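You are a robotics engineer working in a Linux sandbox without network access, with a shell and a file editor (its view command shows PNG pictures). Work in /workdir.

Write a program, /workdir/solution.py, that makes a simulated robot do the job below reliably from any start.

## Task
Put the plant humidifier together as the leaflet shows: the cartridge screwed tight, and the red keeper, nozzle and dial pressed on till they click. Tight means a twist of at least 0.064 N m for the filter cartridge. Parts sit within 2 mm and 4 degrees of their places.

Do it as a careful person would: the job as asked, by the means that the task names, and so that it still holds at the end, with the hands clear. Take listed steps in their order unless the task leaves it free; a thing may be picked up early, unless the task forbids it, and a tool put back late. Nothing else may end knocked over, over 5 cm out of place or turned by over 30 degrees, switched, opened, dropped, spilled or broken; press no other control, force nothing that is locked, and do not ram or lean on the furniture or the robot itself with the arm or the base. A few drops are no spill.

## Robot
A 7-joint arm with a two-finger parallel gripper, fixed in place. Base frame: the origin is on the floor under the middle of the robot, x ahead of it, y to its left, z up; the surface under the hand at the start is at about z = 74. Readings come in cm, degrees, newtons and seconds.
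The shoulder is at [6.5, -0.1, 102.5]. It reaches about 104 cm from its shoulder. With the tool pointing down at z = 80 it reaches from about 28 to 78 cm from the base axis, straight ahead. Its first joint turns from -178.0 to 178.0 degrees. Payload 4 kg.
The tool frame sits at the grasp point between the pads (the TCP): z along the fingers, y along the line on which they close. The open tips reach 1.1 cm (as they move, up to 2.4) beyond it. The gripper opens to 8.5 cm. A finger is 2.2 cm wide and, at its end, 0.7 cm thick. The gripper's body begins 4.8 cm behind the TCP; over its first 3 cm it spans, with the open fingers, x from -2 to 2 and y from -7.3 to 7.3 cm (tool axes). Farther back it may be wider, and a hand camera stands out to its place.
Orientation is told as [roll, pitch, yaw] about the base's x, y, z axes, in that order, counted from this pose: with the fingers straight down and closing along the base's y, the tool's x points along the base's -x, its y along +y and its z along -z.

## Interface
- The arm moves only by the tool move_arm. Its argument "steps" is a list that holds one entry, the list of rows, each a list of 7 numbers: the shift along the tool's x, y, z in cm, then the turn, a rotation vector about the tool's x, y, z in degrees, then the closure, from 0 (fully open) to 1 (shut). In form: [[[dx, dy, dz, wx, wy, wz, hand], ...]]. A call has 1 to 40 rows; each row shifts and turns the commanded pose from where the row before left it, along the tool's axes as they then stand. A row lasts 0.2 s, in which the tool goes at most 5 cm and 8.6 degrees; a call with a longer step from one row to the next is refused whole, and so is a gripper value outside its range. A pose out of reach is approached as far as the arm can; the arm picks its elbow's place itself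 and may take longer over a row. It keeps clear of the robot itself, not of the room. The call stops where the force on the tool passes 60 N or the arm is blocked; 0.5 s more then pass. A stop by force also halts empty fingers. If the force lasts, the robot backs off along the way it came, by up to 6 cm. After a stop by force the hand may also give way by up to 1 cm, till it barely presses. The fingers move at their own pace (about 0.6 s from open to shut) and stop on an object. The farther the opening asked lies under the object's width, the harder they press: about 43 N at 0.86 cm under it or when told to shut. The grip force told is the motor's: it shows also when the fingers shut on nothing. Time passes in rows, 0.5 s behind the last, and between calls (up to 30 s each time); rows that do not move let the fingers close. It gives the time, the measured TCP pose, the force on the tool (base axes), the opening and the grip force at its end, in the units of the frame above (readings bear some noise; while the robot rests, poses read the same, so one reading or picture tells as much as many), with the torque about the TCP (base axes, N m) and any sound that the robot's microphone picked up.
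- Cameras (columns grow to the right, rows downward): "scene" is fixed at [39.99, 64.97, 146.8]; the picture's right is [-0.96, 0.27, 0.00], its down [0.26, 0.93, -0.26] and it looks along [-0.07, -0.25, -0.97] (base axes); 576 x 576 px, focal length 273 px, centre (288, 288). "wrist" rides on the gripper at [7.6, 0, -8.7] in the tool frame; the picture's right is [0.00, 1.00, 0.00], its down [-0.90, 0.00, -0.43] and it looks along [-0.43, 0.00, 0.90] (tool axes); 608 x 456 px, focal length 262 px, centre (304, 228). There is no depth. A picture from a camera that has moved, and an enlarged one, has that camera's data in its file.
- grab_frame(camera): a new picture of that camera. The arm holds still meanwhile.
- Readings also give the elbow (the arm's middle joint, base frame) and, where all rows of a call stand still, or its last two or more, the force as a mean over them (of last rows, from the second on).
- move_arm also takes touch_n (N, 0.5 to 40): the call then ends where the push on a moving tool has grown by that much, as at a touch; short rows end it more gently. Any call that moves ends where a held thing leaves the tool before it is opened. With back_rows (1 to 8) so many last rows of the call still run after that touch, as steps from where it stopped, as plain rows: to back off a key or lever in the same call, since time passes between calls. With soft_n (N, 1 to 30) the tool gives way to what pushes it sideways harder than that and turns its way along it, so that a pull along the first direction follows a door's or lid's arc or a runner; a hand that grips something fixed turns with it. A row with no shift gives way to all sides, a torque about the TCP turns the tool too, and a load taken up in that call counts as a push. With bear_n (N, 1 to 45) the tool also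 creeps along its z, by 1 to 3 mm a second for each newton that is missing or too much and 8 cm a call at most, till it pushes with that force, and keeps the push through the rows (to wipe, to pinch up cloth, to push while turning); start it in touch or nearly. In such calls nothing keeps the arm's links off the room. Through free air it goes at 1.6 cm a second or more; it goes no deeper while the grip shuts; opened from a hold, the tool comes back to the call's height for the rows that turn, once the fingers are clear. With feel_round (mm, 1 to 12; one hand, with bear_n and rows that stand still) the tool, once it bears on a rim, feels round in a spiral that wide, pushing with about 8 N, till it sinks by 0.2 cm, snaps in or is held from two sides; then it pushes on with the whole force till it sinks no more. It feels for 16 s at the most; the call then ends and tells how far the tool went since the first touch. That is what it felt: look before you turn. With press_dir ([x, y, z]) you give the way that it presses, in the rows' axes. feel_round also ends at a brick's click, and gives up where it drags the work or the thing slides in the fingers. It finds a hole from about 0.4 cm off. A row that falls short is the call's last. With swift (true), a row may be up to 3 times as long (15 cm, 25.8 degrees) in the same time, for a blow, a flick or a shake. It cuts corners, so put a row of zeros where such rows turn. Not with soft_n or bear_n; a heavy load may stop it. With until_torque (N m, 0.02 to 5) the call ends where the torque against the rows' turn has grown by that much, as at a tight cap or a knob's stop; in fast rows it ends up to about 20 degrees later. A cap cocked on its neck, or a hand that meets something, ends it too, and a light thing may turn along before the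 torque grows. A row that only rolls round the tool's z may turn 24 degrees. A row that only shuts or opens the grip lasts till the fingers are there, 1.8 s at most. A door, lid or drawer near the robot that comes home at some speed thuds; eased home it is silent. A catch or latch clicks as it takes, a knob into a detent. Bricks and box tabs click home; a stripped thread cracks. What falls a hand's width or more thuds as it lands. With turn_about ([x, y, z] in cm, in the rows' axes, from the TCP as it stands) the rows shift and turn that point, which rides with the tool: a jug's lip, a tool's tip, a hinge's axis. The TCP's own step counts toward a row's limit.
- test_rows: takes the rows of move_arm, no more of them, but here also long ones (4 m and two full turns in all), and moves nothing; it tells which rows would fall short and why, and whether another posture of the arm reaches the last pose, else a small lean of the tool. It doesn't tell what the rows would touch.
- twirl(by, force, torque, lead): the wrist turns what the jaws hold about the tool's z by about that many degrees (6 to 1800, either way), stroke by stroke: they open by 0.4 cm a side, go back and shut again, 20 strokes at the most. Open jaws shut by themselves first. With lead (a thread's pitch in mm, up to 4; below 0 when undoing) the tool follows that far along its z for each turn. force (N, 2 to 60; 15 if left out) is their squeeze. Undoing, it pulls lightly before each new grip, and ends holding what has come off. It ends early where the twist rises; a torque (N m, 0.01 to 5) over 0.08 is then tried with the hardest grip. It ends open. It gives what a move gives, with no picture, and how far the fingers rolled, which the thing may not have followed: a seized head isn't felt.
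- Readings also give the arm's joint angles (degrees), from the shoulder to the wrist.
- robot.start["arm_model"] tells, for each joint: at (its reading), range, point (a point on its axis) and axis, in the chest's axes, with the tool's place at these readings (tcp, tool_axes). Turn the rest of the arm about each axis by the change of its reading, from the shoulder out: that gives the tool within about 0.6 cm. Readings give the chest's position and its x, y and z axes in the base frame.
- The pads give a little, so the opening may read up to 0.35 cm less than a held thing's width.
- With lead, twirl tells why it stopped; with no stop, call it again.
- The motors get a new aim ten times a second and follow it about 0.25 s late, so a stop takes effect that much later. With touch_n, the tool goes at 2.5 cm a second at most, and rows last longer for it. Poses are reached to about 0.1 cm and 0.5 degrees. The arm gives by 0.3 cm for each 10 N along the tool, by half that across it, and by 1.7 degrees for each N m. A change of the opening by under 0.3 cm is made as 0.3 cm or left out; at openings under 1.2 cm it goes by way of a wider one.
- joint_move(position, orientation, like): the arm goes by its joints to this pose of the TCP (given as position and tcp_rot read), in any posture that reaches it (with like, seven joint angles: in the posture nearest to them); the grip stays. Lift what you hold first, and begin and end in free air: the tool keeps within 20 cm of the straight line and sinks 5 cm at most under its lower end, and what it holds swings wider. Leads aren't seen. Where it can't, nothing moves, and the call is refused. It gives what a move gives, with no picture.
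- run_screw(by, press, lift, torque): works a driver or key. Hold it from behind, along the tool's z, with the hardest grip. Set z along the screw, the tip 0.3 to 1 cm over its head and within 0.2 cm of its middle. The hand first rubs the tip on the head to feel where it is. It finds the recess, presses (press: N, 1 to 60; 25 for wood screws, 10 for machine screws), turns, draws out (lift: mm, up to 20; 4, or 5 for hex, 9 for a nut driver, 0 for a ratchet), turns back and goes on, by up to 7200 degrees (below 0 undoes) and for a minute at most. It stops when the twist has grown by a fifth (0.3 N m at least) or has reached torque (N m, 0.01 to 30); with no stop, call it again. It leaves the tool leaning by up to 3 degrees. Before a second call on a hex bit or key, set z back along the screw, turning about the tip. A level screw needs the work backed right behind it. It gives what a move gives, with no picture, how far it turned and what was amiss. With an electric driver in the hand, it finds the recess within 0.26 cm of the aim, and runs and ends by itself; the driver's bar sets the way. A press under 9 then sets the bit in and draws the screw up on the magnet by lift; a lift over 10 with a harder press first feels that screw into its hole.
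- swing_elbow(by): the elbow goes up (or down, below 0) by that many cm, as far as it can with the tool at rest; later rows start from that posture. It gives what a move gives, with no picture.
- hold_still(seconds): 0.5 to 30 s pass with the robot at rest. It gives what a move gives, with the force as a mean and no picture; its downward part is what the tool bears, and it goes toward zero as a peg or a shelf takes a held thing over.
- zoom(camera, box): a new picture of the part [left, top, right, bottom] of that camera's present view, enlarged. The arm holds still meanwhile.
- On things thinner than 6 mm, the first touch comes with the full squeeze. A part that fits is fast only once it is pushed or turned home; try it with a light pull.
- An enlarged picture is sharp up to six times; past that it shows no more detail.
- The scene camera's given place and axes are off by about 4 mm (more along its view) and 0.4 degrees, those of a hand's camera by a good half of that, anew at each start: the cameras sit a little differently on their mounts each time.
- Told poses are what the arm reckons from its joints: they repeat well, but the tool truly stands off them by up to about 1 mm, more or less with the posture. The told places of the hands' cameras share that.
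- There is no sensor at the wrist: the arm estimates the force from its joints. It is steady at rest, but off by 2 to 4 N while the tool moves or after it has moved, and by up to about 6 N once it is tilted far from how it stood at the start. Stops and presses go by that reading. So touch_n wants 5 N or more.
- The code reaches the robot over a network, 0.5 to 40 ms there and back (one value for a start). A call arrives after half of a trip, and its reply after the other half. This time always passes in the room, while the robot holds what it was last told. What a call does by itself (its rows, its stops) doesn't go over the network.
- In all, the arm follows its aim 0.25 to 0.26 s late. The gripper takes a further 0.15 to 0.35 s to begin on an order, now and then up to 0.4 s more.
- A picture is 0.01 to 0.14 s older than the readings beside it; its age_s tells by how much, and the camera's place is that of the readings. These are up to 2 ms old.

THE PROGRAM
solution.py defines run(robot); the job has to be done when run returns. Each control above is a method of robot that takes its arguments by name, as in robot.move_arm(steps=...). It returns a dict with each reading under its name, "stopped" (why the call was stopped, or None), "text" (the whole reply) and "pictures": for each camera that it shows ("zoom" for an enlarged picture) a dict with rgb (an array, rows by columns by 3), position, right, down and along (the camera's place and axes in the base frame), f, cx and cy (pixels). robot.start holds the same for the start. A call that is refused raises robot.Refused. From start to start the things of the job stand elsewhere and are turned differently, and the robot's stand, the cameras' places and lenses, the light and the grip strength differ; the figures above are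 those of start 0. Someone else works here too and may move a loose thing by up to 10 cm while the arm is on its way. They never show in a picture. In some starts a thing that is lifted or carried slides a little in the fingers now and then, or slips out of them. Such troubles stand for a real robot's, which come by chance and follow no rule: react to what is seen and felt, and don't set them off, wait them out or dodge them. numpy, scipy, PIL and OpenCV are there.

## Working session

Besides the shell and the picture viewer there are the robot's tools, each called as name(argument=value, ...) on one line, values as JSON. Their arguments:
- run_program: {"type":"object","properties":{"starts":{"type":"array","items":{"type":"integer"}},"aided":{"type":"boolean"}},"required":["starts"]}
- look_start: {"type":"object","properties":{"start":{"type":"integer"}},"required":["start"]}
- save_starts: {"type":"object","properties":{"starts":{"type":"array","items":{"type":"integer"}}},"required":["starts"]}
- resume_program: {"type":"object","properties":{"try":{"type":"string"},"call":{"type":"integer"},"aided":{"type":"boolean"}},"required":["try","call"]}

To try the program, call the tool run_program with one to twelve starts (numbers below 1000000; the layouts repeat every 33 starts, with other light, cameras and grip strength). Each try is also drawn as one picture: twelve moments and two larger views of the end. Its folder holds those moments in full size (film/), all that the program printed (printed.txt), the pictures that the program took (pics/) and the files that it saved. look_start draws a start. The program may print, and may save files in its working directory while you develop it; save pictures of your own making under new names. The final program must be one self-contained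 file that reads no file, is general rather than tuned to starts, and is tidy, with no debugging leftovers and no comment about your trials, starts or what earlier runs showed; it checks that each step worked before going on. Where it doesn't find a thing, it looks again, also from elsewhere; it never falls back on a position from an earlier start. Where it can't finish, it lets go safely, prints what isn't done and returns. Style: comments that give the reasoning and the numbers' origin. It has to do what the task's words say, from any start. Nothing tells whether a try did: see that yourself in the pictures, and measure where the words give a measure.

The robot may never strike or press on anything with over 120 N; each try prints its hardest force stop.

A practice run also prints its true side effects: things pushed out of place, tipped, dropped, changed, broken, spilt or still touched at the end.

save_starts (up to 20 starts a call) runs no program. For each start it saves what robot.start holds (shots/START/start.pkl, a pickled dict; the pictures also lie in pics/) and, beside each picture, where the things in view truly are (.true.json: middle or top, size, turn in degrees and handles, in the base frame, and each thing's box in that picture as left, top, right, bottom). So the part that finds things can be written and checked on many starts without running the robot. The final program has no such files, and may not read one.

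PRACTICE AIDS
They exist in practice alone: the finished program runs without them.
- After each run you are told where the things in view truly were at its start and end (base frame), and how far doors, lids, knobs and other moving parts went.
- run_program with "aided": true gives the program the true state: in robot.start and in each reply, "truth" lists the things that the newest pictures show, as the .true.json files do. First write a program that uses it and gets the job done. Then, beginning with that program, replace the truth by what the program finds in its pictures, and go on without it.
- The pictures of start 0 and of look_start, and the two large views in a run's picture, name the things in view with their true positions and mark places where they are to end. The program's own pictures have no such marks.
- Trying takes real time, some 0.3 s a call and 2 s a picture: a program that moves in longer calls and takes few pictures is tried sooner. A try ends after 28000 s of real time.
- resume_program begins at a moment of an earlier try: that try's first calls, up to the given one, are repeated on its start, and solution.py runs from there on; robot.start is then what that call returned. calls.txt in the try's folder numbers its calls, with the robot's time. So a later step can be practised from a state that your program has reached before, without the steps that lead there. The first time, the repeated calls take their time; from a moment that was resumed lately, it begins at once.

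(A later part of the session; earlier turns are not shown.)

```bash
cd /workdir && cat src/20_parts.py src/40_finding.py
```

```text
# --------------------------------------------------------------------------
# The kit. Every part is turned about its own z, with z = 0 at its foot. The
# outlines (radius, height) were measured in pictures of the parts.
# --------------------------------------------------------------------------

def circle(radius, z, count):
    return np.array([radius * level(a) + z * Z for a in np.linspace(0, 360, int(count), False)])


class Solid:
    """A solid of revolution; marks are further circles that show on its surface."""

    CELL = 0.02

    def __init__(self, outline, marks=(), at=(0.0, 0.0, 0.0)):
        self.outline, self.at = np.array(outline, float), np.array(at, float)
        self.circles = [c for c in (*outline, *marks) if c[0] > 0]
        self.radius, self.height = self.outline.max(axis=0)
        self.corner = np.array([-self.radius, self.outline[:, 1].min()]) - 1.0
        size = (np.array([self.radius, self.height]) + 1.0 - self.corner) / self.CELL
        filled = np.zeros(size[::-1].astype(int) + 1, np.uint8)
        for side in (1, -1):
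            corners = np.rint((self.outline * [side, 1] - self.corner) / self.CELL)
            cv2.fillPoly(filled, [corners.astype(np.int32)], 1)
        self.field = self.CELL * distance_to(filled > 0)

    def distance(self, points):
        points = points - self.at
        cell = (np.stack([norm(points[..., :2]), points[..., 2]], -1) - self.corner) / self.CELL
        known = np.clip(cell, 0, np.array(self.field.shape[::-1]) - 1)
        index = np.rint(known).astype(int)
        return self.field[index[..., 1], index[..., 0]] + self.CELL * norm(cell - known)

    def filling(self, count):
        """Points in the material, from its outer half."""
        spread = np.random.default_rng(0).uniform([-1, -1, 0], 1, (100 * count, 3))
        points = spread * [self.radius, self.radius, self.height]
        points = points[self.distance(self.at + points) < -0.12]
        radii = norm(points[:, :2])
        return self.at + points[radii > max(np.median(radii), radii.max() - 0.6)][:count]

    def edges(self, eye):
        """Points and tangents of the circles, and of the flanks as seen from the eye."""
        points = [p for r, z in self.circles for p in circle(r, z, 16 + 22 * np.sqrt(r) + 8 * r)]
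        tangents = list(unit(np.cross(Z, points)))
        eye = eye - self.at
        for (r0, z0), (r1, z1) in zip(self.outline, self.outline[1:]):
            if z1 - z0 < 0.4:
                continue
            grazing = (r0 + (r1 - r0) / (z1 - z0) * (eye[2] - z0)) / max(norm(eye[:2]), 1e-6)
            if abs(grazing) >= 1:
                continue
            for side in (-1, 1):
                ray = level(azimuth(eye) + side * np.degrees(np.arccos(grazing)))
                ends = np.array([r0 * ray + z0 * Z, r1 * ray + z1 * Z])
                count = int(4 + 5 * (z1 - z0))
                points += list(np.linspace(*ends, count + 2)[1:-1])
                tangents += [unit(ends[1] - ends[0])] * count
        return np.array(points) + self.at, np.array(tangents)


class Part:
    """A part's shape and what is known of it."""

    def __init__(self, name, colour, solids, waist, tips_at, boxes=()):
        self.name, self.colour, self.solids, self.boxes = name, colour, solids, boxes
        self.waist, self.tips_at = waist, tips_at    # gripped at this width, down to this height
        self.radius, self.height = solids[0].radius, solids[0].height
        self.long = self.height > 4 * self.radius
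        self.core = solids[0].filling(80)
        self.halo = np.vstack([circle(self.radius + 0.7, share * self.height, 20)
                               for share in (0.0, 0.3, 0.7, 1.0)])
        self.balls = self.lining()
        self.pose = None         # None while it is lost or in the hand
        self.last_seen = None    # where to begin looking for it then
        self.tumbled = False     # it may lie any way up
        self.host, self.seated, self.done = None, False, False
        self.rise = 0.0          # its foot's height over the table in the end

    def goes_on(self, host, place, depth, entered, fastening, drop=0.0):
        self.host, self.place, self.rise = host, place, host.rise + place[2]
        self.depth, self.entered, self.fastening, self.drop = depth, entered, fastening, drop

    def lining(self):
        """Balls that line the part's outside, in its own frame."""
        balls = []
        for solid in self.solids:
            size = min(0.5, solid.radius)
            low = solid.outline[:, 1].min()
            for z in np.linspace(low + size, solid.height - size, 2 + int(solid.height / 2.5)):
                ring = solid.at + circle(solid.radius - size, z, 4 + 4 * solid.radius)
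                balls += [[*point, size] for point in ring]
        for middle, half_sizes in self.boxes:
            balls += [[*(middle + (half_sizes - 0.5) * signs), 0.5]
                      for signs in product((-1, 0, 1), repeat=3)]
        return np.array(balls)

    def obstacle(self, pose=None):
        foot, axes = pose or self.pose
        pieces = [solid.distance for solid in self.solids] + [block(*box) for box in self.boxes]
        return lambda points: np.min([piece((points - foot) @ axes) for piece in pieces], axis=0)

    def edges(self, pose, eye):
        """Edge points and tangents in the part's own frame."""
        found = [solid.edges((eye - pose[0]) @ pose[1]) for solid in self.solids]
        return np.vstack([f[0] for f in found]), np.vstack([f[1] for f in found])

    def point(self, local):
        return self.pose[0] + self.pose[1] @ np.asarray(local, float)

    def centred(self, middle, axes):
        """The pose with those axes that has the part's middle there."""
        return middle - axes[:, 2] * self.height / 2, axes

    @property
    def seat(self):
        return self.host.point(self.place)

    @property
    def mouth(self):
        return self.seat + self.depth * Z

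    @property
    def bottom(self):
        """The point of the surface under its middle."""
        return self.middle - Z * (self.radius if self.lying else self.height / 2)

    @property
    def middle(self):
        return self.point(Z * self.height / 2)

    @property
    def axis(self):
        return self.pose[1][:, 2]

    @property
    def lying(self):
        return abs(self.axis[2]) < 0.5


# Places in the base's frame, whose x points at the control box.
FLOOR, LEDGE, BOX_TOP = 3.4, 4.4, 2.7
POST = np.array([0.0, -3.2, 0.0])
STUD = np.array([0.0, 3.2, 0.0])
SPINDLE = np.array([8.9, 0.0, 0.0])
CONTROL_BOX = np.array([[8.2, 0.0, BOX_TOP / 2], [2.6, 2.6, BOX_TOP / 2]])    # middle, half sizes
LID_PLATE = 1.1    # the height of the lid's flat top over its foot


def make_kit():
    """The parts by name, in the leaflet's order."""
    base = Part("base", "white", [
        Solid([(0, 0), (6, 0), (6, 5.17), (5.92, 5.29), (5.72, 5.29), (5.54, 5.07), (5.54, LEDGE),
               (5, LEDGE), (5, FLOOR), (1.1, FLOOR), (1.1, 4.19), (0.94, 4.37), (0, 4.37)],
              marks=[(0.7, 4.38)]),
        Solid([(0, FLOOR), (0.3, FLOOR), (0.3, 5.2), (0.24, 5.2), (0.24, 5.9), (0.13, 6), (0, 6)],
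              at=POST),
        Solid([(0, FLOOR), (0.41, FLOOR), (0.41, 4.19), (0.31, 4.36), (0, 4.36)], at=STUD),
        Solid([(0, BOX_TOP), (0.3, BOX_TOP), (0.3, 3.6), (0.2, 3.7), (0, 3.7)],
              marks=[(1.5, BOX_TOP), (1.64, BOX_TOP)], at=SPINDLE)], 2.2, 3.65, [CONTROL_BOX])
    ring = Part("float ring", "yellow", [Solid(
        [(0.5, 0), (1.1, 0), (1.1, 1.4), (0.5, 1.4), (0.38, 1.28), (0.38, 0.12)])], 2.2, 0.4)
    keeper = Part("keeper", "red", [Solid(
        [(0.35, 0), (0.7, 0), (0.7, 1.3), (0.6, 1.4), (0, 1.4), (0, 0.9), (0.25, 0.9),
         (0.25, 0.1)])], 1.4, 0.35)
    cartridge = Part("cartridge", "teal", [Solid(
        [(0.57, 0), (1.25, 0), (1.25, 1.35), (1.29, 1.35), (1.29, 3.08), (1.17, 3.2), (0, 3.2),
         (0, 1.1), (0.42, 1.1), (0.42, 0.15)])], 2.6, 2.15)
    tank = Part("tank", "blue", [Solid(
        [(1.45, 2.6), (5.1, 2.6), (5.1, 0), (5.5, 0), (5.5, 10), (5.22, 10), (5.09, 9.85),
         (5.09, 3), (1.77, 3), (1.77, 10), (1.57, 10), (1.45, 9.85)])], 3.55, 7.8)
    pipe = Part("pipe", "grey", [Solid(
        [(0.97, 0), (1.38, 0), (1.38, 14.1), (1.25, 14.1), (1.25, 14.88), (1.14, 15),
         (0.97, 15)])], 2.76, 11.8)
    lid = Part("lid", "white", [Solid(
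        [(1.48, 0.7), (4.8, 0.7), (4.8, 0), (5.05, 0), (5.05, 0.7), (5.5, 0.7), (5.5, LID_PLATE),
         (2.1, LID_PLATE), (2.1, 2.8), (1.48, 2.8)])], 4.2, 1.4)
    nozzle = Part("nozzle", "black", [Solid(
        [(1.4, 0), (1.7, 0), (1.7, 2), (1.15, 2.7), (0, 2.7), (0, 1), (1.27, 1),
         (1.27, 0.12)])], 3.4, 0.4)
    dial = Part("dial", "orange", [Solid(
        [(0.42, 0), (1.3, 0), (1.26, 1.68), (1.14, 1.8), (0, 1.8), (0, 1.1), (0.31, 1.1),
         (0.31, 0.1)])], 2.6, 0.4)

    # What each part goes on, where its foot ends up in that part's frame, how far above
    # that it first meets it, under what height it has surely gone in, and how it is
    # fastened. The fingers have no room between the base's boss and ledge, so the ring
    # slides down the last bit of its post by itself.
    ring.goes_on(base, POST + FLOOR * Z, 2.6, 1.3, "laid", drop=0.8)
    keeper.goes_on(base, POST + 5.2 * Z, 0.8, 0.5, "pressed")
    cartridge.goes_on(base, STUD + FLOOR * Z, 1.0, 0.65, "screwed")
    tank.goes_on(base, LEDGE * Z, 0.9, 0.3, "laid")
    pipe.goes_on(tank, (FLOOR - LEDGE) * Z, 11.0, 0.4, "laid")
    lid.goes_on(pipe, 10.3 * Z, 4.0, 0.3, "laid")
    nozzle.goes_on(pipe, 14.1 * Z, 0.9, 0.7, "pressed")
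    dial.goes_on(base, SPINDLE + 2.85 * Z, 0.85, 0.55, "pressed")
    cartridge.tumbled = True    # the leaflet's other parts stand; this one comes on its side
    return {part.name: part
            for part in (base, ring, keeper, cartridge, tank, pipe, lid, nozzle, dial)}


# --------------------------------------------------------------------------
# Finding things by their colours
# --------------------------------------------------------------------------

# The middle and spread of each colour's tones, less the table's, as the parts show them.
COLOURS = {"white": ((-0.06, 0.12, 0.15), (0.08, 0.075, 0.6)),
           "grey": ((-0.08, 0.16, -0.55), (0.12, 0.11, 0.4)),
           "black": ((-0.06, 0.14, -1.3), (0.22, 0.22, 0.75)),
           "yellow": ((0.07, -0.95, -0.3), (0.2, 0.55, 1.1)),
           "red": ((0.85, 0.03, -0.55), (0.5, 0.25, 1.1)),
           "teal": ((-0.95, 0.16, -0.5), (0.47, 0.2, 1.0)),
           "blue": ((-0.48, 0.35, -0.5), (0.27, 0.19, 1.1)),
           "orange": ((0.47, -0.55, -0.3), (0.24, 0.32, 1.0)),
           "table": ((0.0, 0.0, -0.1), (0.06, 0.075, 0.7))}


def table_tone(view, known):
    """The table's tones in a wide view, or the known ones if it shows too little of it."""
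    tones = view.tones[view.past_hand]
    if known is None:
        # The table is the warmest pale colour to fill 4 % of the view: wood is above 0.4.
        warmth = tones[:, 0] - tones[:, 1]
        pale = (np.abs(tones[:, 0] + 0.6 * tones[:, 1]) < 0.08) & (tones[:, 2] > 4.2)
        bands = [pale & (np.abs(warmth - w) < 0.02) for w in np.arange(0.36, 0.04, -0.02)]
        known = next((np.median(tones[b], axis=0) for b in bands if b.mean() > 0.04), None)
    for _ in range(3 if known is not None else 0):
        near = norm((tones - known) / [0.05, 0.05, 0.5]) < 1
        if near.mean() > 0.04:
            known = np.median(tones[near], axis=0)
    return known


def coloured(view, colour, tone):
    """An image that is 1 where the view shows the colour."""
    middle, spread = COLOURS[colour]
    return ((norm((view.tones - tone - middle) / spread) < 1) & view.past_hand).astype(np.float32)


def showing(view, part, pose, tone, obstacles):
    """The shares of a part's body at which the view shows its colour, and bare table."""
    points = pose[0] + part.core @ pose[1].T
    seen, pixels = view.shows(points, obstacles), view.project(points[None])
    return [float(np.mean(seen * sample(coloured(view, colour, tone), pixels)))
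            for colour in (part.colour, "table")]


def attitudes(part, step):
    """The ways a part may rest: its axes, and its middle's height over the surface."""
    ways = [(np.eye(3), part.height / 2)]
    if part.tumbled and part.radius < WIDEST / 2:
        ways.append((turn(180 * X), part.height / 2))
        ways += [(axes_along(level(a)), part.radius) for a in range(0, 360, step)]
    return ways


def sightings(view, part, tone, surface, amid):
    """Likely poses of a part on a surface, best first.

    They have its colour inside and not round them, and there some of the colour amid.
    """
    mask, backdrop = coloured(view, part.colour, tone), coloured(view, amid, tone)

    def likeness(feet, axes, halo):
        inside, around, behind = (
            sample(image, view.project(feet[:, None] + points @ axes.T)).mean(axis=1)
            for image, points in ((mask, part.core), (mask, halo), (backdrop, halo)))
        return np.where((inside > 0.55) & (behind > 0.15), inside - around, 0.0)

    stride = max(1, int(min(part.radius, 2.0) * view.f / (view.eye[2] - surface) / 4))
    seeds = ndimage.maximum_filter(mask[::stride, ::stride], 5)    # its middle may be a hole
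    pixels = np.argwhere(seeds)[:32000, ::-1] * stride + 0.5       # as many as remap takes
    rough = []
    for axes, height in attitudes(part, 15 if part.long else 45) if len(pixels) else []:
        middles = view.on_level(pixels, surface + height)
        score = likeness(part.centred(middles, axes)[0], axes, part.halo)
        rough += [(score[i], middles[i], axes) for i in np.flatnonzero(score > 0.25)]
    places = []
    for _, middle, axes in sorted(rough, key=lambda entry: -entry[0]):
        if all(norm(middle - other) > max(part.radius, part.height / 2) for other, _ in places):
            places.append((middle, axes))

    # Seen at a slant the part covers some of its halo; without that it is placed more sharply.
    steps = np.linspace(-1, 1, 21) * (0.5 + 0.15 * max(part.height, 2 * part.radius))
    shifts = np.array([[x, y, 0.0] for x in steps for y in steps])
    found = []
    for place in places[:12]:
        pose = part.centred(*place)
        rim = cv2.convexHull(view.project(placed(part.balls, pose)[:, :3]).astype(np.float32))
        beyond = [-cv2.pointPolygonTest(rim, tuple(pixel), True) / view.scale(place[0])
                  for pixel in view.project(pose[0] + part.halo @ pose[1].T)]
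        score = likeness(pose[0] + shifts, pose[1], part.halo[beyond >= np.percentile(beyond, 60)])
        found.append((score.max(), pose[0] + shifts[score >= score.max() - 0.02].mean(axis=0),
                      pose[1]))
    return [entry[1:] for entry in sorted(found, key=lambda entry: -entry[0]) if entry[0] > 0.55]


def box_heading(view, foot):
    """The base's axes from its control box's sides and printed ring; None if they do not show.

    The bowl is round, so a fit of the whole base would hardly feel a wrong heading.
    """
    ring = circle(1.57, BOX_TOP, 40)
    sides = [np.linspace([6.2, y, 2.4], [10.5, y, 2.4], 14) for y in (-2.6, 2.6)]
    options = np.array([turn(Z * a) for a in np.arange(0.0, 360.0, 0.75)])
    points, tangents = (np.vstack(pieces) @ options.transpose(0, 2, 1) for pieces in
                        ([SPINDLE + ring, *sides], [unit(np.cross(Z, ring)), *[X] * 28]))
    free = sample(view.past_hand.astype(np.float32), view.project(foot + points))
    score = np.sum(free * view.on_edges(foot + points, tangents, 3), axis=1)
    return options[np.argmax(score)] if score.max() > 17 else None    # a quarter of the points


class Ground:
    """A map of the table: where it is bare, and what else stands on it."""

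    CELL, REACH = 0.5, 120.0

    def __init__(self, views, parts, top):
        self.top = top
        steps = np.arange(-self.REACH, self.REACH, self.CELL)
        cells = np.stack([*np.meshgrid(steps, steps), np.full((len(steps),) * 2, top)], -1)
        bare, pale, dark = np.zeros((3, len(steps), len(steps)), bool)
        for view, tone in views:
            free = view.past_hand.astype(np.uint8)
            for part in parts:    # with 1.5 to spare for their shadows and the light they throw
                balls = placed(part.balls, part.pose)[:, :3]
                hull = cv2.convexHull(view.project(balls).astype(np.int32))
                cv2.fillConvexPoly(free, hull, 0)
                cv2.polylines(free, [hull], True, 0, int(4.0 * view.scale(part.middle)))
            pixels = view.project(cells)
            seen = sample(free.astype(np.float32), pixels) > 0.99
            table = sample(coloured(view, "table", tone), pixels) > 0.5
            red, blue, light = np.moveaxis(sample(view.tones, pixels) - tone, -1, 0)
            other = seen & ~table & (red - blue < 0.1)    # floor and wood are warmer than the table
            bare |= seen & table
            pale |= other & (light > -0.35)
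            dark |= other
        patches, _ = ndimage.label(ndimage.binary_opening(bare, iterations=2))
        largest = patches == 1 + np.argmax(np.bincount(patches.ravel(), minlength=2)[1:])
        for part in parts:
            largest |= norm((cells - part.middle)[..., :2]) < part.radius + 0.5
        table = np.zeros(bare.shape, np.uint8)
        cv2.fillConvexPoly(table, cv2.convexHull(np.argwhere(largest)[:, ::-1]), 1)
        # Dark things beyond the table's edge are on the floor; pale ones may be a leaflet.
        taken = ndimage.binary_opening(~bare & (pale | dark & (table > 0)), iterations=1)
        taken = ndimage.binary_fill_holes(taken)
        self.to_clutter = self.CELL * distance_to(taken)
        self.to_border = self.CELL * distance_to(taken | (table == 0))

    def lookup(self, field, points):
        cell = np.clip(np.rint((points[..., :2] + self.REACH) / self.CELL), 0, len(field) - 1)
        return field[cell[..., 1].astype(int), cell[..., 0].astype(int)]

    def room(self, points):
        """How far the bare table reaches round the points; below 0 off it."""
        return self.lookup(self.to_border, points)

    def distance(self, points):
        """The clutter as an obstacle.

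        Pictures give no heights, so each patch is taken for the worst there is: a 5 cm
        wall, and behind it a leaflet that leans back by 33 degrees and is 27 cm high.
        """
        aside, height = self.lookup(self.to_clutter, points), points[..., 2] - self.top
        lean = np.radians(33)
        return np.maximum.reduce([aside, (height - 5) * np.sin(lean) + aside * np.cos(lean),
                                  height - 27])
```

```bash
cd /workdir && cat src/70_scout.py
```

```text
# --------------------------------------------------------------------------
# Finding and measuring the parts
# --------------------------------------------------------------------------

SURE = 0.45     # the support that tells a part from others of its colour
STILL = 0.3     # less will do where it is known to be that part
STAND = 90.0    # farther round than this, the elbow comes near the robot's stand


def station(direction, radius, heading=0.0):
    """A pose from which the camera, 40 over the table, sees it to 45 cm on either side."""
    direction = np.clip(direction, -STAND, STAND)
    axes = hand_axes(direction + heading, 30.0)
    return SHOULDER * [1, 1, 0] + radius * level(direction) + 114.0 * Z - axes @ CAMERA_AT, axes


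def bell(points, centre, width):
    """Weights that add up to 1 and fall off with the level distance from a centre."""
    weights = np.exp(-(norm((points - centre)[:, :2]) / width) ** 2) + 1e-9
    return weights / weights.sum()


class Scout:
    """Moves the hand about the bench and keeps track of the parts."""

    def __init__(self, robot):
        self.arm, self.bench = Arm(robot), Bench()
        self.kit, self.base = self.bench.kit, self.bench.base
        self.held = self.grip = self.tone = None
        self.calibrated = False
        scene = robot.start["pictures"]["scene"]    # the search begins where this camera aims
        eye, along = np.array(scene["position"]), np.array(scene["along"])
        self.aim = eye + along * (self.bench.top - eye[2]) / along[2]

    def balls(self):
        """The hand and what it holds, in the tool frame."""
        hand = hand_balls(self.arm.width)
        return np.vstack([hand, placed(self.held.balls, self.grip)]) if self.held else hand

    def screens(self, part):
        """What may hide a part from the camera."""
        screens = self.bench.parts(part)
        if self.held not in (None, part):
            screens.append(self.held.obstacle(compose(self.arm.pose, self.grip)))
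        return screens

    def check_hold(self):
        """The jaws are told to close well beyond the part, and get there if it is gone."""
        part = self.held
        if part and self.arm.width < self.arm.asked + 0.2:
            self.held = None
            self.bench.lose(part, self.arm.pose[0])
            raise Trouble(f"the {part.name} slipped out of the fingers")

    def glance(self):
        """Make sure that nothing in view has been moved: the plans count on the parts' places."""
        view = self.arm.snap()
        keep(view, 'glance')  #DEV
        for part in self.kit.values():
            # Seen from the side, a white wall mirrors the table's colour.
            if not part.pose or angle_between(view.eye - part.middle, Z) > 55.0:
                continue
            if showing(view, part, part.pose, self.tone, self.screens(part))[1] > 0.2:
                say('  glance', part.name)  #DEV
                mover = self.base if part.seated else part
                if not self.remeasure(mover, 0.6):
                    raise Trouble(f"the {mover.name} has been moved")

    def go(self, goal):
        """Take the hand to a pose: quickly up and across, then a glance, and gently down."""
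        arm = self.arm
        unseen = max((part.height + part.seated * part.rise for part in self.kit.values()
                      if part.pose is None and part is not self.held), default=0.0)
        step = 2.0 if self.held else 3.5
        up, across, down = self.bench.route(arm.pose, goal, self.balls(), step, unseen)
        stopped = arm.follow([*up, *across])
        self.check_hold()
        say('  across', len(across), np.array(arm.reply['joint angles']).round(), 'off', (arm.reply['joint angles'] - posture(*across[-1], 2)).round()) if np.abs(arm.reply['joint angles'] - posture(*across[-1], 2)).max() > 12 else 0  #DEV
        arm.raise_elbow()
        if not stopped and arm.pose[0][2] > goal[0][2] + 5.0:
            self.glance()
        if not stopped and norm(across[-1][0] - goal[0]) > 0.1:
            stopped = arm.follow(down, touch_n=BUMP)
            self.check_hold()
        if stopped or norm(arm.pose[0] - goal[0]) > 1.0:
            say('  go', stopped, arm.pose[0] - goal[0], arm.reply['joint angles'])  #DEV
            self.bench.stir(0.3)
            raise Trouble("the arm was stopped on its way")

    def best_fit(self, view, part, guesses, span, screens, turning):
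        """The likeliest fit of a resting part near any of the guesses, and that guess."""
        # Until the camera's place is known, everything may seem 0.5 higher or lower.
        shifts, turns = [X, Y] if self.calibrated else [X, Y, 0.5 * Z], [5 * Z] if turning else []

        def fitted(poses, span):
            return [Fit(view, part, pose, shifts, turns, span, screens) for pose in poses]

        fits = fitted(guesses, span)
        fits[0].evidence += 0.1 * abs(fits[0].evidence)    # upright, unless the picture says no
        fit = likeliest(fits)
        (foot, axes), guess = fit.pose, guesses[fits.index(fit)]
        if part.long and abs(axes[2, 2]) < 0.5:    # its ends are far off with a small turn
            middle = foot + axes[:, 2] * part.height / 2
            starts = [part.centred(middle, turn(Z * angle) @ axes) for angle in range(-6, 7, 2)]
            fit = likeliest([fit, *fitted(starts, span)])
        elif part.pose and fit.support < 0.75:    # close circles may have been taken for each other
            starts = [(foot + 0.18 * level(angle), axes) for angle in range(0, 360, 60)]
            fit = likeliest([fit, *fitted(starts, 0.0)])
        return fit, guess

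    def measure(self, part, guess, span, needed, around=None, anyhow=False):
        """The part's pose near a guess, from a close-up of it or of the points around.

        With anyhow, every way in which it may rest is tried. Gives None if the picture
        does not show that part there.
        """
        is_base = part is self.base
        whole_base = is_base and around is None
        if around is None:    # the control box reaches 11 from the base's axis
            around = guess[0] + circle(10.5, 2.0, 12) if is_base else placed(part.balls, guess)
        view = self.arm.close_up(around, span + 0.8)
        with self.bench.supposing():
            self.bench.place(part, guess)
            screens, bottom, lying = self.screens(part), part.bottom, part.lying
        guesses = [guess]
        if anyhow and not is_base:
            guesses = [part.centred(bottom + up * Z, axes) for axes, up in attitudes(part, 10)]
        fit, guess = self.best_fit(view, part, guesses, span, screens, lying or anyhow or is_base)
        if whole_base:
            axes = box_heading(view, fit.pose[0])
            if axes is not None:
                turned, _ = self.best_fit(view, part, [(fit.pose[0], axes)], 0.0, screens, True)
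                say('  box', turn_between(fit.pose[1], turned.pose[1])[2], fit.evidence, turned.evidence) if abs(turn_between(fit.pose[1], turned.pose[1])[2]) > 1 else 0  #DEV
                fit = turned if anyhow else likeliest([turned, fit])
            elif anyhow:
                say('  no box')  #DEV
                return None
        pose = raised(fit.pose, guess[0][2] - fit.pose[0][2])
        own, bare = showing(view, part, pose, self.tone, screens)
        fitting = bare <= 0.5 * own + 0.05
        if part.pose or is_base:    # in the shade, white may look like the table
            fitting |= fit.support > 0.55
        else:
            fitting &= own > 0.3
        log_fit('measure', view, part, guess, fit, (own, bare), needed if fitting else 9, span=span, anyhow=anyhow, calibrated=self.calibrated)  #DEV
        return pose if fit.support > needed and fitting else None

    def remeasure(self, part, span, needed=STILL, anyhow=False):
        """Measure a part where it should be, and count it as lost if it is not there."""
        pose = self.measure(part, part.pose, span, needed, anyhow=anyhow)
        if pose is None:
            self.bench.lose(part)
        self.bench.place(part, pose)
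        return pose is not None

    def guesses(self, view, part):
        """Poses at which the view shows something like the part, those near its last first."""
        bench = self.bench
        if part is self.base:    # under the tank or the lid, it is found by them
            shown = next((p for p in (self.kit["lid"], self.kit["tank"]) if p.seated), part)
            found = [raised(pose, -shown.rise) for pose in
                     sightings(view, shown, self.tone, bench.top + shown.rise, "table")]
        else:
            found = [pose for surface in bench.surfaces()[:1 + part.tumbled]
                     for pose in sightings(view, part, self.tone, *surface)]
        if part.last_seen is not None:
            found.sort(key=lambda pose: norm(pose[0] - part.last_seen))
        return [pose for pose in found if bench.rests(part, pose)]

    def review(self, view, checked):
        """Check on the loose parts that a view shows, and look in it for the lost ones."""
        loose = [part for part in self.kit.values() if not part.seated]
        for part in loose:
            if part.pose is not None and part not in checked:
                others = [p.obstacle() for p in loose if p is not part and p.pose is not None]
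                in_sight = view.shows(placed(part.balls, part.pose)[:, :3], others).mean() > 0.8
                if in_sight or showing(view, part, part.pose, self.tone, others)[1] > 0.2:
                    self.remeasure(part, 1.0, SURE if in_sight and part is not self.base else STILL)
                    checked.add(part)
        for part in loose:
            for guess in self.guesses(view, part) if part.pose is None else []:
                self.bench.place(part, self.measure(part, guess, 1.6, SURE,
                                                    anyhow=part.tumbled or part is self.base))
                if part.pose is not None:
                    checked.add(part)
                    break

    def interests(self, wanted):
        """The points that a survey should see, and how much each of them matters."""
        centre = np.mean([p.middle for p in self.kit.values() if p.pose] or [self.aim], axis=0)
        spots = self.bench.fan(centre, np.arange(30.0, 90.0, 6.0), np.arange(-48.0, 49.0, 6.0))
        spots = spots[self.bench.on_table(spots)]
        anywhere = bell(spots, centre, 30.0)
        groups = [] if self.bench.ground else [(spots + Z, anywhere)]
        for part in self.kit.values():
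            if part.pose is None:
                nearby = 0.0 if part.last_seen is None else 2 * bell(spots, part.last_seen, 12.0)
                groups.append((spots + part.height * Z, anywhere + nearby))
            elif part is wanted or not part.seated:
                marks = part.halo[::7]
                if part is self.base:    # only the control box tells its heading
                    marks = np.vstack([marks, SPINDLE + circle(2.0, BOX_TOP + 0.1, 12)])
                worth = 1.0 if part in (wanted, self.base) else 0.15
                groups.append((part.pose[0] + marks @ part.pose[1].T,
                               np.full(len(marks), worth / len(marks))))
        return map(np.concatenate, zip(*groups))

    def outlook(self, wanted, views):
        """The station that shows most of what matters, past the fingers and the tall parts."""
        (points, worth), obstacles = self.interests(wanted), self.bench.parts()
        for view, _ in views:
            worth[view.shows(points, obstacles)] *= 0.2
        focus = outward(np.average(points, axis=0, weights=worth))
        options = []
        for aside, radius, heading in product((0, 15, -15, 30, -30), (42, 52, 62),
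                                              range(-90, 91, 45)):
            pose = station(focus + aside, radius, heading)
            joints = posture(*pose)
            if joints is not None and abs(joints[0]) < STAND + 1.0:
                shown = self.arm.view(self.arm.lens, pose).shows(points, obstacles)
                options.append((0.2 * (strain(joints) + self.bench.whim()) + abs(aside) / 500
                                - worth @ shown / worth.sum(), pose))
        return cheapest(options)[1]

    def survey(self, wanted):
        """Look over the bench, from more places as long as a part is missing."""
        views, checked = [], set()
        while len(views) < 12:
            self.go(self.outlook(wanted, views))
            self.arm.straighten()
            view = self.arm.snap()
            self.tone = table_tone(view, self.tone)
            keep(view, 'survey', tone=self.tone)  #DEV
            say('  station', outward(view.eye), norm((view.eye - SHOULDER)[:2]), wrap(heading_and_tilt(self.arm.pose[1])[0] - outward(view.eye)), 'missing', [p.name for p in self.kit.values() if not p.pose])  #DEV
            views.append((view, self.tone))
            if self.tone is not None:
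                self.review(view, checked)
            missing = [part for part in self.kit.values() if part.pose is None]
            up_to_date = self.base in checked and (wanted in checked or wanted.seated)
            if not missing and (len(views) >= 3 or self.bench.ground and up_to_date):
                break
            for part in missing if len(views) >= 5 else []:
                part.tumbled = True
        for part in (self.base, wanted):
            if part.pose is None:
                raise Trouble(f"the {part.name} is nowhere to be seen")
        if not self.bench.ground:
            self.bench.ground = Ground([entry for entry in views if entry[1] is not None],
                                       [p for p in self.kit.values() if p.pose], self.bench.top)

    def examine(self, part):
        """See how a part lies: only a look at one of its ends tells which is which."""
        side = part.axis if part.lying else level(outward(part.middle) + 90.0)
        for way, slant in product((side, -side), (35.0, 20.0)):
            pose = self.bench.viewpoint(part, part.height / 2, 14.0 + part.height, way, slant)
            if pose:
                self.go(pose)
                break
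        if not self.remeasure(part, 1.0, SURE, anyhow=True):
            raise Trouble(f"the {part.name} is not where it seemed to be")
        part.tumbled = False

    def calibrate(self):
        """Find how the camera sits on the hand, from where it sees the base from four places."""
        base, centre = self.base, self.base.point(LEDGE * Z)
        left = level(outward(centre) + 90.0)
        # The unknowns, each by the size to be expected: the base's place, and the camera's
        # shift (which is mostly along its view) and turn.
        sizes = np.array([5.0, 5.0, 0.15, 0.2, 0.2, 0.5, 0.25, 0.25, 0.25])
        slopes, seen = [], []
        for place in ((32.0,), (17.0,), (20.0, left, 20.0, 90.0), (20.0, -left, 20.0, -90.0)):
            pose = self.bench.viewpoint(base, LEDGE, *place)
            if pose is None:
                continue
            self.go(pose)
            view = self.arm.close_up(placed(base.balls, base.pose), 1.7)
            ray, axes = unit(centre - view.eye), view.camera[1]
            fit = likeliest(Fit(view, base, (base.pose[0] + depth * ray, base.pose[1]),
                                np.eye(3), [3 * Z], 0.8, self.screens(base))
                            for depth in (-0.6, -0.3, 0.0, 0.3, 0.6))
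            log_fit('cal', view, base, base.pose, fit, None, SURE)  #DEV
            if fit.support < SURE:
                self.bench.lose(base)
                raise Trouble("the base is not where it was")
            at = fit.pose[0] + LEDGE * Z
            by_turning = np.cross(np.radians(axes.T), at - view.eye).T
            slopes.append(np.hstack([np.eye(3), -axes, -by_turning]))
            seen.append(at - centre)
        if len(seen) < 2:
            raise Trouble("the camera cannot get a good look at the base")
        error = 0.06    # of one fit
        slopes, seen = np.vstack(slopes) * sizes / error, np.concatenate(seen) / error
        amounts = np.linalg.solve(slopes.T @ slopes + np.eye(9), slopes.T @ seen)
        say('mount', amounts * sizes, 'resid', np.abs(slopes @ amounts - seen).max() * .06)  #DEV
        if np.abs(slopes @ amounts - seen).max() > 5.0:
            raise Trouble("the views of the base do not agree")
        shift, camera_shift, camera_turn = np.split(amounts * sizes, 3)
        self.arm.mount = compose(self.arm.mount, (camera_shift, turn(camera_turn)))
        self.bench.top += shift[2]
        for part in self.kit.values():
            part.pose = part.pose and raised(part.pose, shift[2])
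        base.pose = base.pose[0] + shift * [1, 1, 0], fit.pose[1]
        self.calibrated = True

    def measure_grip(self):
        """See how the part sits in the fingers: it may have slid down, or swung."""
        part, hand = self.held, self.arm.pose
        guess, across = compose(hand, self.grip), hand[1][:, 1]
        ahead, pinch = np.cross(across, Z), relative(guess, hand)[0]
        view, screens = self.arm.close_up(placed(part.balls, guess), 1.6), self.screens(part)

        def fitted(slide, swing):
            axes = turn(swing * across) @ guess[1]
            shifts, turns = [0.12 * ahead, 0.1 * across, 0.12 * Z], [2 * across, 0.7 * ahead]
            return Fit(view, part, (hand[0] - axes @ pinch - slide * Z, axes), shifts, turns,
                       0.35, screens)

        def merit(fit):
            # One picture hardly tells a slide from a shift ahead, but only a slide is likely.
            shift = fit.pose[0] + fit.pose[1] @ pinch - hand[0]
            swing = angle_between(fit.pose[1][:, 2], guess[1][:, 2])
            doubt = 3.0 * (shift @ ahead) ** 2 + min(0.06, 0.2 * abs(shift[2]) + swing / 70)
            return fit.support - doubt

        fit = max((fitted(slide, 0.0) for slide in np.arange(0.0, 1.6, 0.3)), key=merit)
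        # A swing shows plainly on a large part; on a small one, trying many would make one up.
        if merit(fit) < (0.65 if max(part.height, part.radius) > 5.0 else SURE):
            swings = product((0.0, 0.5, 1.0), (-12.0, -8.0, -4.0, 4.0, 8.0, 12.0))
            fit = max([fit, *(fitted(*way) for way in swings)], key=merit)
        log_fit('grip', view, part, guess, fit, None, STILL, hand)  #DEV
        if fit.support < STILL:
            raise Trouble(f"the {part.name} does not sit in the fingers as it should")
        self.grip = relative(hand, fit.pose)
```

```bash
cd /workdir && cat src/80_fitter.py
```

```text
# --------------------------------------------------------------------------
# Putting the parts together
# --------------------------------------------------------------------------

TIGHT = 0.078      # N m; the task's 0.064 and a fifth
PITCH = 1.5        # mm; this and the thread's length in degrees were measured on the stud
THREAD = 1045.0
PATIENCE = 12      # rounds that one part may take


class Fitter(Scout):
    def __init__(self, robot):
        super().__init__(robot)
        self.home = self.first_grip = None    # where and how the held part was taken

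    def height(self):
        """How far the held part's foot is above its seat.

        It may have slid down between the pads; if it seems to have risen, the picture errs.
        """
        foot = min(compose(self.arm.pose, grip)[0][2] for grip in (self.grip, self.first_grip))
        return foot - self.held.seat[2]

    def grasp(self, part, grasp):
        """Come down on a part, steering by a last look at it, and close the jaws."""
        arm, grip = self.arm, relative(grasp.hand, part.pose)
        width = width_in(part, grip)
        arm.jaws(grasp.opening)
        self.go(raised(grasp.hand, HOVER))
        planned = part.pose
        self.glance()
        if not self.remeasure(part, 1.0):
            raise Trouble(f"the {part.name} is no longer where it was")
        goal = compose(part.pose, relative(planned, grasp.hand))
        arm.trim(raised(goal, HOVER - 0.3), 0.15)
        if arm.shift(goal[0] - arm.pose[0], 0.4, touch_n=BUMP):
            arm.shift(HOVER * Z)
            raise Trouble(f"the fingers met something on the way to the {part.name}")
        arm.trim(goal, 0.08)
        arm.jaws(width - 1.0)    # 0.86 under its width gives the full squeeze
        say('  took', part.name, arm.width, arm.reply['grip_force'], 'miss', arm.pose[0] - goal[0])  #DEV
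        if not -0.45 < arm.width - width < 0.25:    # the pads give by up to 0.35
            arm.jaws(grasp.opening)
            arm.shift(HOVER * Z)
            self.bench.lose(part)
            raise Trouble(f"what the fingers closed on is not as wide as the {part.name}")
        heading, tilt = heading_and_tilt(goal[1])
        self.home = Berth(part.bottom, heading, round((tilt - upright_tilt(grip)) / 90))
        self.held, self.grip = part, relative(arm.pose, part.pose)
        self.grip[0][1] = -endwise(grip) * part.height / 2    # the pads centre it
        self.first_grip = self.grip
        self.bench.place(part, None)

    def let_go(self, pose):
        """Take the load off, open the jaws and rise."""
        part, arm = self.held, self.arm
        if arm.load > 1.5:
            arm.bear(0.0)
        arm.jaws(width_in(part, self.grip) + ROOM)
        self.held = None
        self.bench.place(part, pose)
        arm.shift(HOVER * Z)

    def set_down(self, berth):
        part, arm = self.held, self.arm
        self.go(raised(berthed(part, self.grip, berth)[0], 2.0))
        with suppress(Trouble):    # the touch will tell the height in any case
            self.measure_grip()
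        goal, drop = berthed(part, self.grip, berth)
        arm.trim(raised(goal, 1.0), 0.2)
        arm.tare()
        arm.shift(goal[0] - arm.pose[0] - (0.0 if drop else 0.3) * Z, 0.2, touch_n=TOUCH - 1)
        self.check_hold()
        say('  set down', part.name, arm.pose[0] - goal[0], 'drop', drop, 'load', arm.load)  #DEV
        foot, axes = compose(goal, self.grip)
        self.let_go((foot - drop * Z, upright_or_flat(axes)))

    def put_back(self):
        """Set the held part down where it came from, or elsewhere if that place is taken."""
        part, bench, berth = self.held, self.bench, self.home
        if np.isinf(bench.rate(berthed(part, self.grip, berth)[0], self.arm.width + ROOM)):
            with bench.supposing():
                part.pose = compose(self.arm.pose, self.grip)
                grasps = [Grasp(0.0, self.arm.pose, None)]
                move = bench.berthing(part, grasps, False) or bench.berthing(part, grasps, True)
            berth = move.berth if move else berth
        self.set_down(berth)

    def peek(self, heading):
        """Hold the part just so far off its seat that the camera sees both, and measure them."""
        part, arm = self.held, self.arm
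        rim = part.mouth + circle(1.0, 0.1, 8)
        hover = holding(self.grip, part.mouth + 1.2 * Z, heading)
        obstacles = [self.bench.table, *self.bench.things()]
        options = sorted(product(range(0, 13, 2), range(-180, 180, 45), (0, 2, 4, 7)),
                         key=lambda o: o[0] + abs(o[1]) / 200 + 1.3 * o[2])
        for back, aside, up in options:
            pose = hover[0] - back * level(heading + aside) + up * Z, hover[1]
            if posture(*pose) is None or clearance(placed(self.balls(), pose), obstacles) < 0.7:
                continue
            view, held = arm.view(arm.lens, pose), part.obstacle(compose(pose, self.grip))
            if not (view.behind_hand(rim).any() or hidden(rim, view.eye, [held], -0.1).any()):
                break
        else:
            raise Trouble(f"the camera cannot see past the {part.name}")
        say('  peek', back, aside, up)  #DEV
        self.go(pose)
        self.measure_grip()
        around = part.mouth + circle(5.1 if part is self.kit["tank"] else 1.8, 0.0, 8)
        pose = self.measure(part.host, part.host.pose, 0.6, SURE, around)
        if pose is None:
            self.bench.lose(self.base)
            raise Trouble(f"the {part.host.name} is no longer where it was")
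        self.bench.place(part.host, pose)

    def lower(self, heading):
        """Let the held part down on its seat; tells whether it went in.

        Where it is checked, a firmer push lets the chamfers do their work. If that does
        not help, the hand steers back onto the axis, and at last it feels round.
        """
        part, arm = self.held, self.arm

        def entered():
            return arm.clicked or self.height() < part.entered

        stuck = 0
        while stuck < 2:
            before = self.height()
            stopped = arm.shift(-Z * (before - (part.drop or -0.3)), 0.2, touch_n=TOUCH)
            self.check_hold()
            say('  down', compose(arm.pose, self.grip)[0] - part.seat, arm.force - arm.unloaded, bool(stopped))  #DEV
            if stopped:
                self.push((10.0, 14.0, 18.0)[:2 + (part.fastening == "pressed")], entered)
            if not stopped or entered():
                return True
            arm.bear(0.0)
            stuck = 0 if self.height() < before - 0.3 else stuck + 1
            if stuck == 0:
                on_axis = np.array([*part.seat[:2], compose(arm.pose, self.grip)[0][2] + 0.15])
                arm.trim(holding(self.grip, on_axis, heading), 0.05, self.grip[0])
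            elif stuck == 1:
                arm.follow([arm.pose] * 2, bear_n=10, feel_round=3, press_dir=list(-arm.pose[1][2]))
                say('  felt', compose(arm.pose, self.grip)[0] - part.seat, arm.force - arm.unloaded)  #DEV
                arm.bear(0.0)
        return False

    def push(self, loads, too_far):
        """Press down in steps until there is a click, or the hand has sunk too far."""
        for load in loads:
            if self.arm.clicked or too_far():
                break
            self.arm.bear(load)
            say('  press', load, self.arm.pose[0][2] - self.bench.top, self.held and self.height(), self.arm.force - self.arm.unloaded, self.arm.clicked)  #DEV

    def insert(self):
        """Bring the held part onto its seat, as far as it goes without force."""
        part, arm = self.held, self.arm
        for _ in range(3):
            heading = self.bench.seating(part, self.grip)[1]
            if heading is None:
                raise Trouble(f"the {part.name} cannot be put on as it is held")
            self.peek(heading)
            self.go(holding(self.grip, part.mouth + 1.2 * Z, heading))
            self.measure_grip()
            arm.trim(holding(self.grip, part.mouth + 0.8 * Z, heading), 0.1, self.grip[0])
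            arm.trim(holding(self.grip, part.mouth + 0.4 * Z, heading), 0.05, self.grip[0])
            say('  above', compose(arm.pose, self.grip)[0] - part.mouth)  #DEV
            arm.tare()
            arm.clicked = False
            if self.lower(heading):
                return
            say('  caught', self.height())  #DEV
            arm.shift(Z * (part.depth + 1.2 - self.height()), 0.4)
            self.check_hold()
        raise Trouble(f"the {part.name} does not go on")

    def screw(self):
        """Turn the held cartridge until the twist rises; tells whether it is tight on its seat."""
        part, arm = self.held, self.arm
        stopped, turned = None, 0.0
        while not stopped and turned < THREAD + 360.0:
            stopped = arm.call("twirl", by=360, force=20, torque=TIGHT, lead=PITCH)
            turned += arm.reply.get("fingers rolled", 0.0) if stopped else 360.0
        # A twist that rises well before the thread's end comes from a cocked cartridge.
        tight = "twist" in (stopped or "") and turned > THREAD - 240.0
        if tight:    # a short, harder stroke makes sure; more would only turn the base along
            arm.call("twirl", by=30, force=30, torque=0.11, lead=PITCH)
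        arm.asked = arm.width    # twirl ends open
        arm.tare()
        self.let_go((part.seat, np.eye(3)))
        arm.unwind()
        return tight

    def unscrew(self):
        """Take the held cartridge off its stud again, for a fresh start."""
        part, arm = self.held, self.arm
        part.seated = False
        arm.call("twirl", by=-THREAD - 360.0, force=30, lead=-PITCH)
        arm.asked = arm.width
        arm.jaws(part.waist - 1.0)
        arm.shift(2.0 * Z, 0.2, touch_n=TOUCH)
        arm.unwind()
        self.grip = self.first_grip = standing_grip(part, 0.0)
        self.check_hold()

    def thumb(self, part):
        """Press a part home with the shut fingertips, which push harder than the pads can hold."""
        arm, top = self.arm, part.point(part.height * Z)
        options = []
        for tilt, heading in product(TILTS[np.abs(TILTS) <= 45], outward(top) + HEADINGS):
            axes = hand_axes(heading, tilt)
            pose = top - axes @ [-PAD * np.sign(tilt), 0.0, tip_reach(0.0)], axes
            options.append((self.bench.rate(raised(pose, 0.6), 0.0) + abs(tilt) / 50, pose))
        if not cheapest(options):
            raise Trouble(f"the fingertips cannot get at the {part.name}")
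        goal, planned = cheapest(options)[1], part.pose[0]
        arm.jaws(0.0)
        self.go(raised(goal, HOVER))
        pose = self.measure(part, part.pose, 0.6, STILL)
        if pose is None:
            raise Trouble(f"the {part.name} is no longer where it was")
        goal = goal[0] + pose[0] - planned, goal[1]
        arm.trim(raised(goal, 0.6), 0.1)
        arm.tare()
        arm.clicked = False
        arm.shift(-1.2 * Z, 0.2, touch_n=TOUCH)
        # Push fits take 45 N at the most, so after that it is home even if no click was heard.
        self.push(np.arange(10.0, 53.0, 7.0), lambda: arm.pose[0][2] < goal[0][2] - 1.3)
        home = arm.clicked or arm.load > 45.0 and abs(arm.pose[0][2] - goal[0][2]) < 0.35
        arm.bear(0.0)
        arm.shift(HOVER * Z)
        return home

    def fasten(self):
        """Fasten the held part on its seat and let it go; tells whether it is fast."""
        part, arm = self.held, self.arm
        part.seated = True
        if part.fastening == "screwed":
            return self.screw()
        if part.fastening == "pressed":    # at about the grip's force it slides in the pads
            most = np.clip(arm.reply["grip_force"], 30.0, 46.0)
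            self.push(np.arange(max(10.0, arm.load + 4.0), most, 4.5), lambda: self.height() < -0.2)
        self.let_go((part.seat, np.eye(3)))
        return arm.clicked or part.fastening == "laid"

    def check_seat(self, part):
        """See that a part is on its seat, where the work may have slid or turned a little."""
        if self.measure(part, part.pose, 0.6, SURE):
            return
        self.survey(part)
        self.go(self.bench.viewpoint(part, part.height, 16.0) or self.arm.pose)
        if not self.measure(part, part.pose, 0.6, STILL):
            self.bench.lose(part)
            raise Trouble(f"the {part.name} did not stay on its seat")

    def advance(self, part):
        """One round: look, and make the next move towards a part's being done."""
        if self.held:
            self.put_back()
        self.survey(part)
        if not self.calibrated:
            self.calibrate()
            self.survey(part)
        if part.seated and part.fastening != "screwed":
            part.done = part.fastening == "laid" or self.thumb(part)
            return self.check_seat(part)

        move = self.bench.base_move() or self.bench.fetching(part)
        if part.tumbled and not move:
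            self.examine(part)
        move = move or self.bench.next_move(part)
        say('move', move.part.name, move.cost, 'tilt', heading_and_tilt(move.grasp.hand[1])[1], move.berth and move.berth.spot)  #DEV
        self.grasp(move.part, move.grasp)
        if move.berth:
            return self.set_down(move.berth)
        if part.seated:
            self.unscrew()
        self.insert()
        part.done = self.fasten()
        say('DONE' if part.done else 'NOT FAST', part.name, self.arm.reply['t'])  #DEV
        return self.check_seat(part)

    def inspect(self):
        """Go clear of the finished work, and see that what shows of it is still in place."""
        self.survey(self.base)
        for name in ("lid", "nozzle", "dial"):
            self.check_seat(self.kit[name])

    def assemble(self):
        """Work in rounds on the first part that is not done; tells whether all is done."""
        self.arm.unwind()
        rounds = Counter()
        while max(rounds.values(), default=0) < PATIENCE:
            part = next((part for part in self.bench.steps if not part.done), None)
            rounds[part] += 1
            if rounds[part] == 1:
                self.bench.unrest = 0.0
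            elif rounds[part] > 4:    # so many are still usual
                self.bench.stir(0.15)
            try:
                if part is None:
                    self.inspect()
                    return True
                self.advance(part)
            except Exception as trouble:    # whatever it was, the next round looks afresh
                print(f"At the {part.name if part else 'last check'}: {trouble}.")
                say('TROUBLE', trouble, '' if isinstance(trouble, Trouble) else 'BUG ' + __import__('traceback').format_exc())  #DEV
        return False

    def withdraw(self):
        """Put down what is still in the hand, and take the hand clear of the work."""
        arm = self.arm
        with suppress(Trouble):
            if self.held:
                self.put_back()
        with suppress(Trouble):
            if self.held:    # with no way to a free place, it is let down where it is
                arm.tare()
                arm.shift((self.bench.top - arm.pose[0][2]) * Z, 0.4, touch_n=TOUCH)
                self.let_go(compose(arm.pose, self.grip))
            self.go(station(outward(arm.pose[0]), 40.0))


def run(robot):
    fitter = Fitter(robot)
    note_truth(robot.start)  #DEV
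    finished = fitter.assemble()
    fitter.withdraw()
    final_truth(fitter)  #DEV
    undone = [part.name for part in fitter.bench.steps if not part.done] or ["the last check"]
    print("The humidifier is put together." if finished else f"Not done: {', '.join(undone)}.")
```

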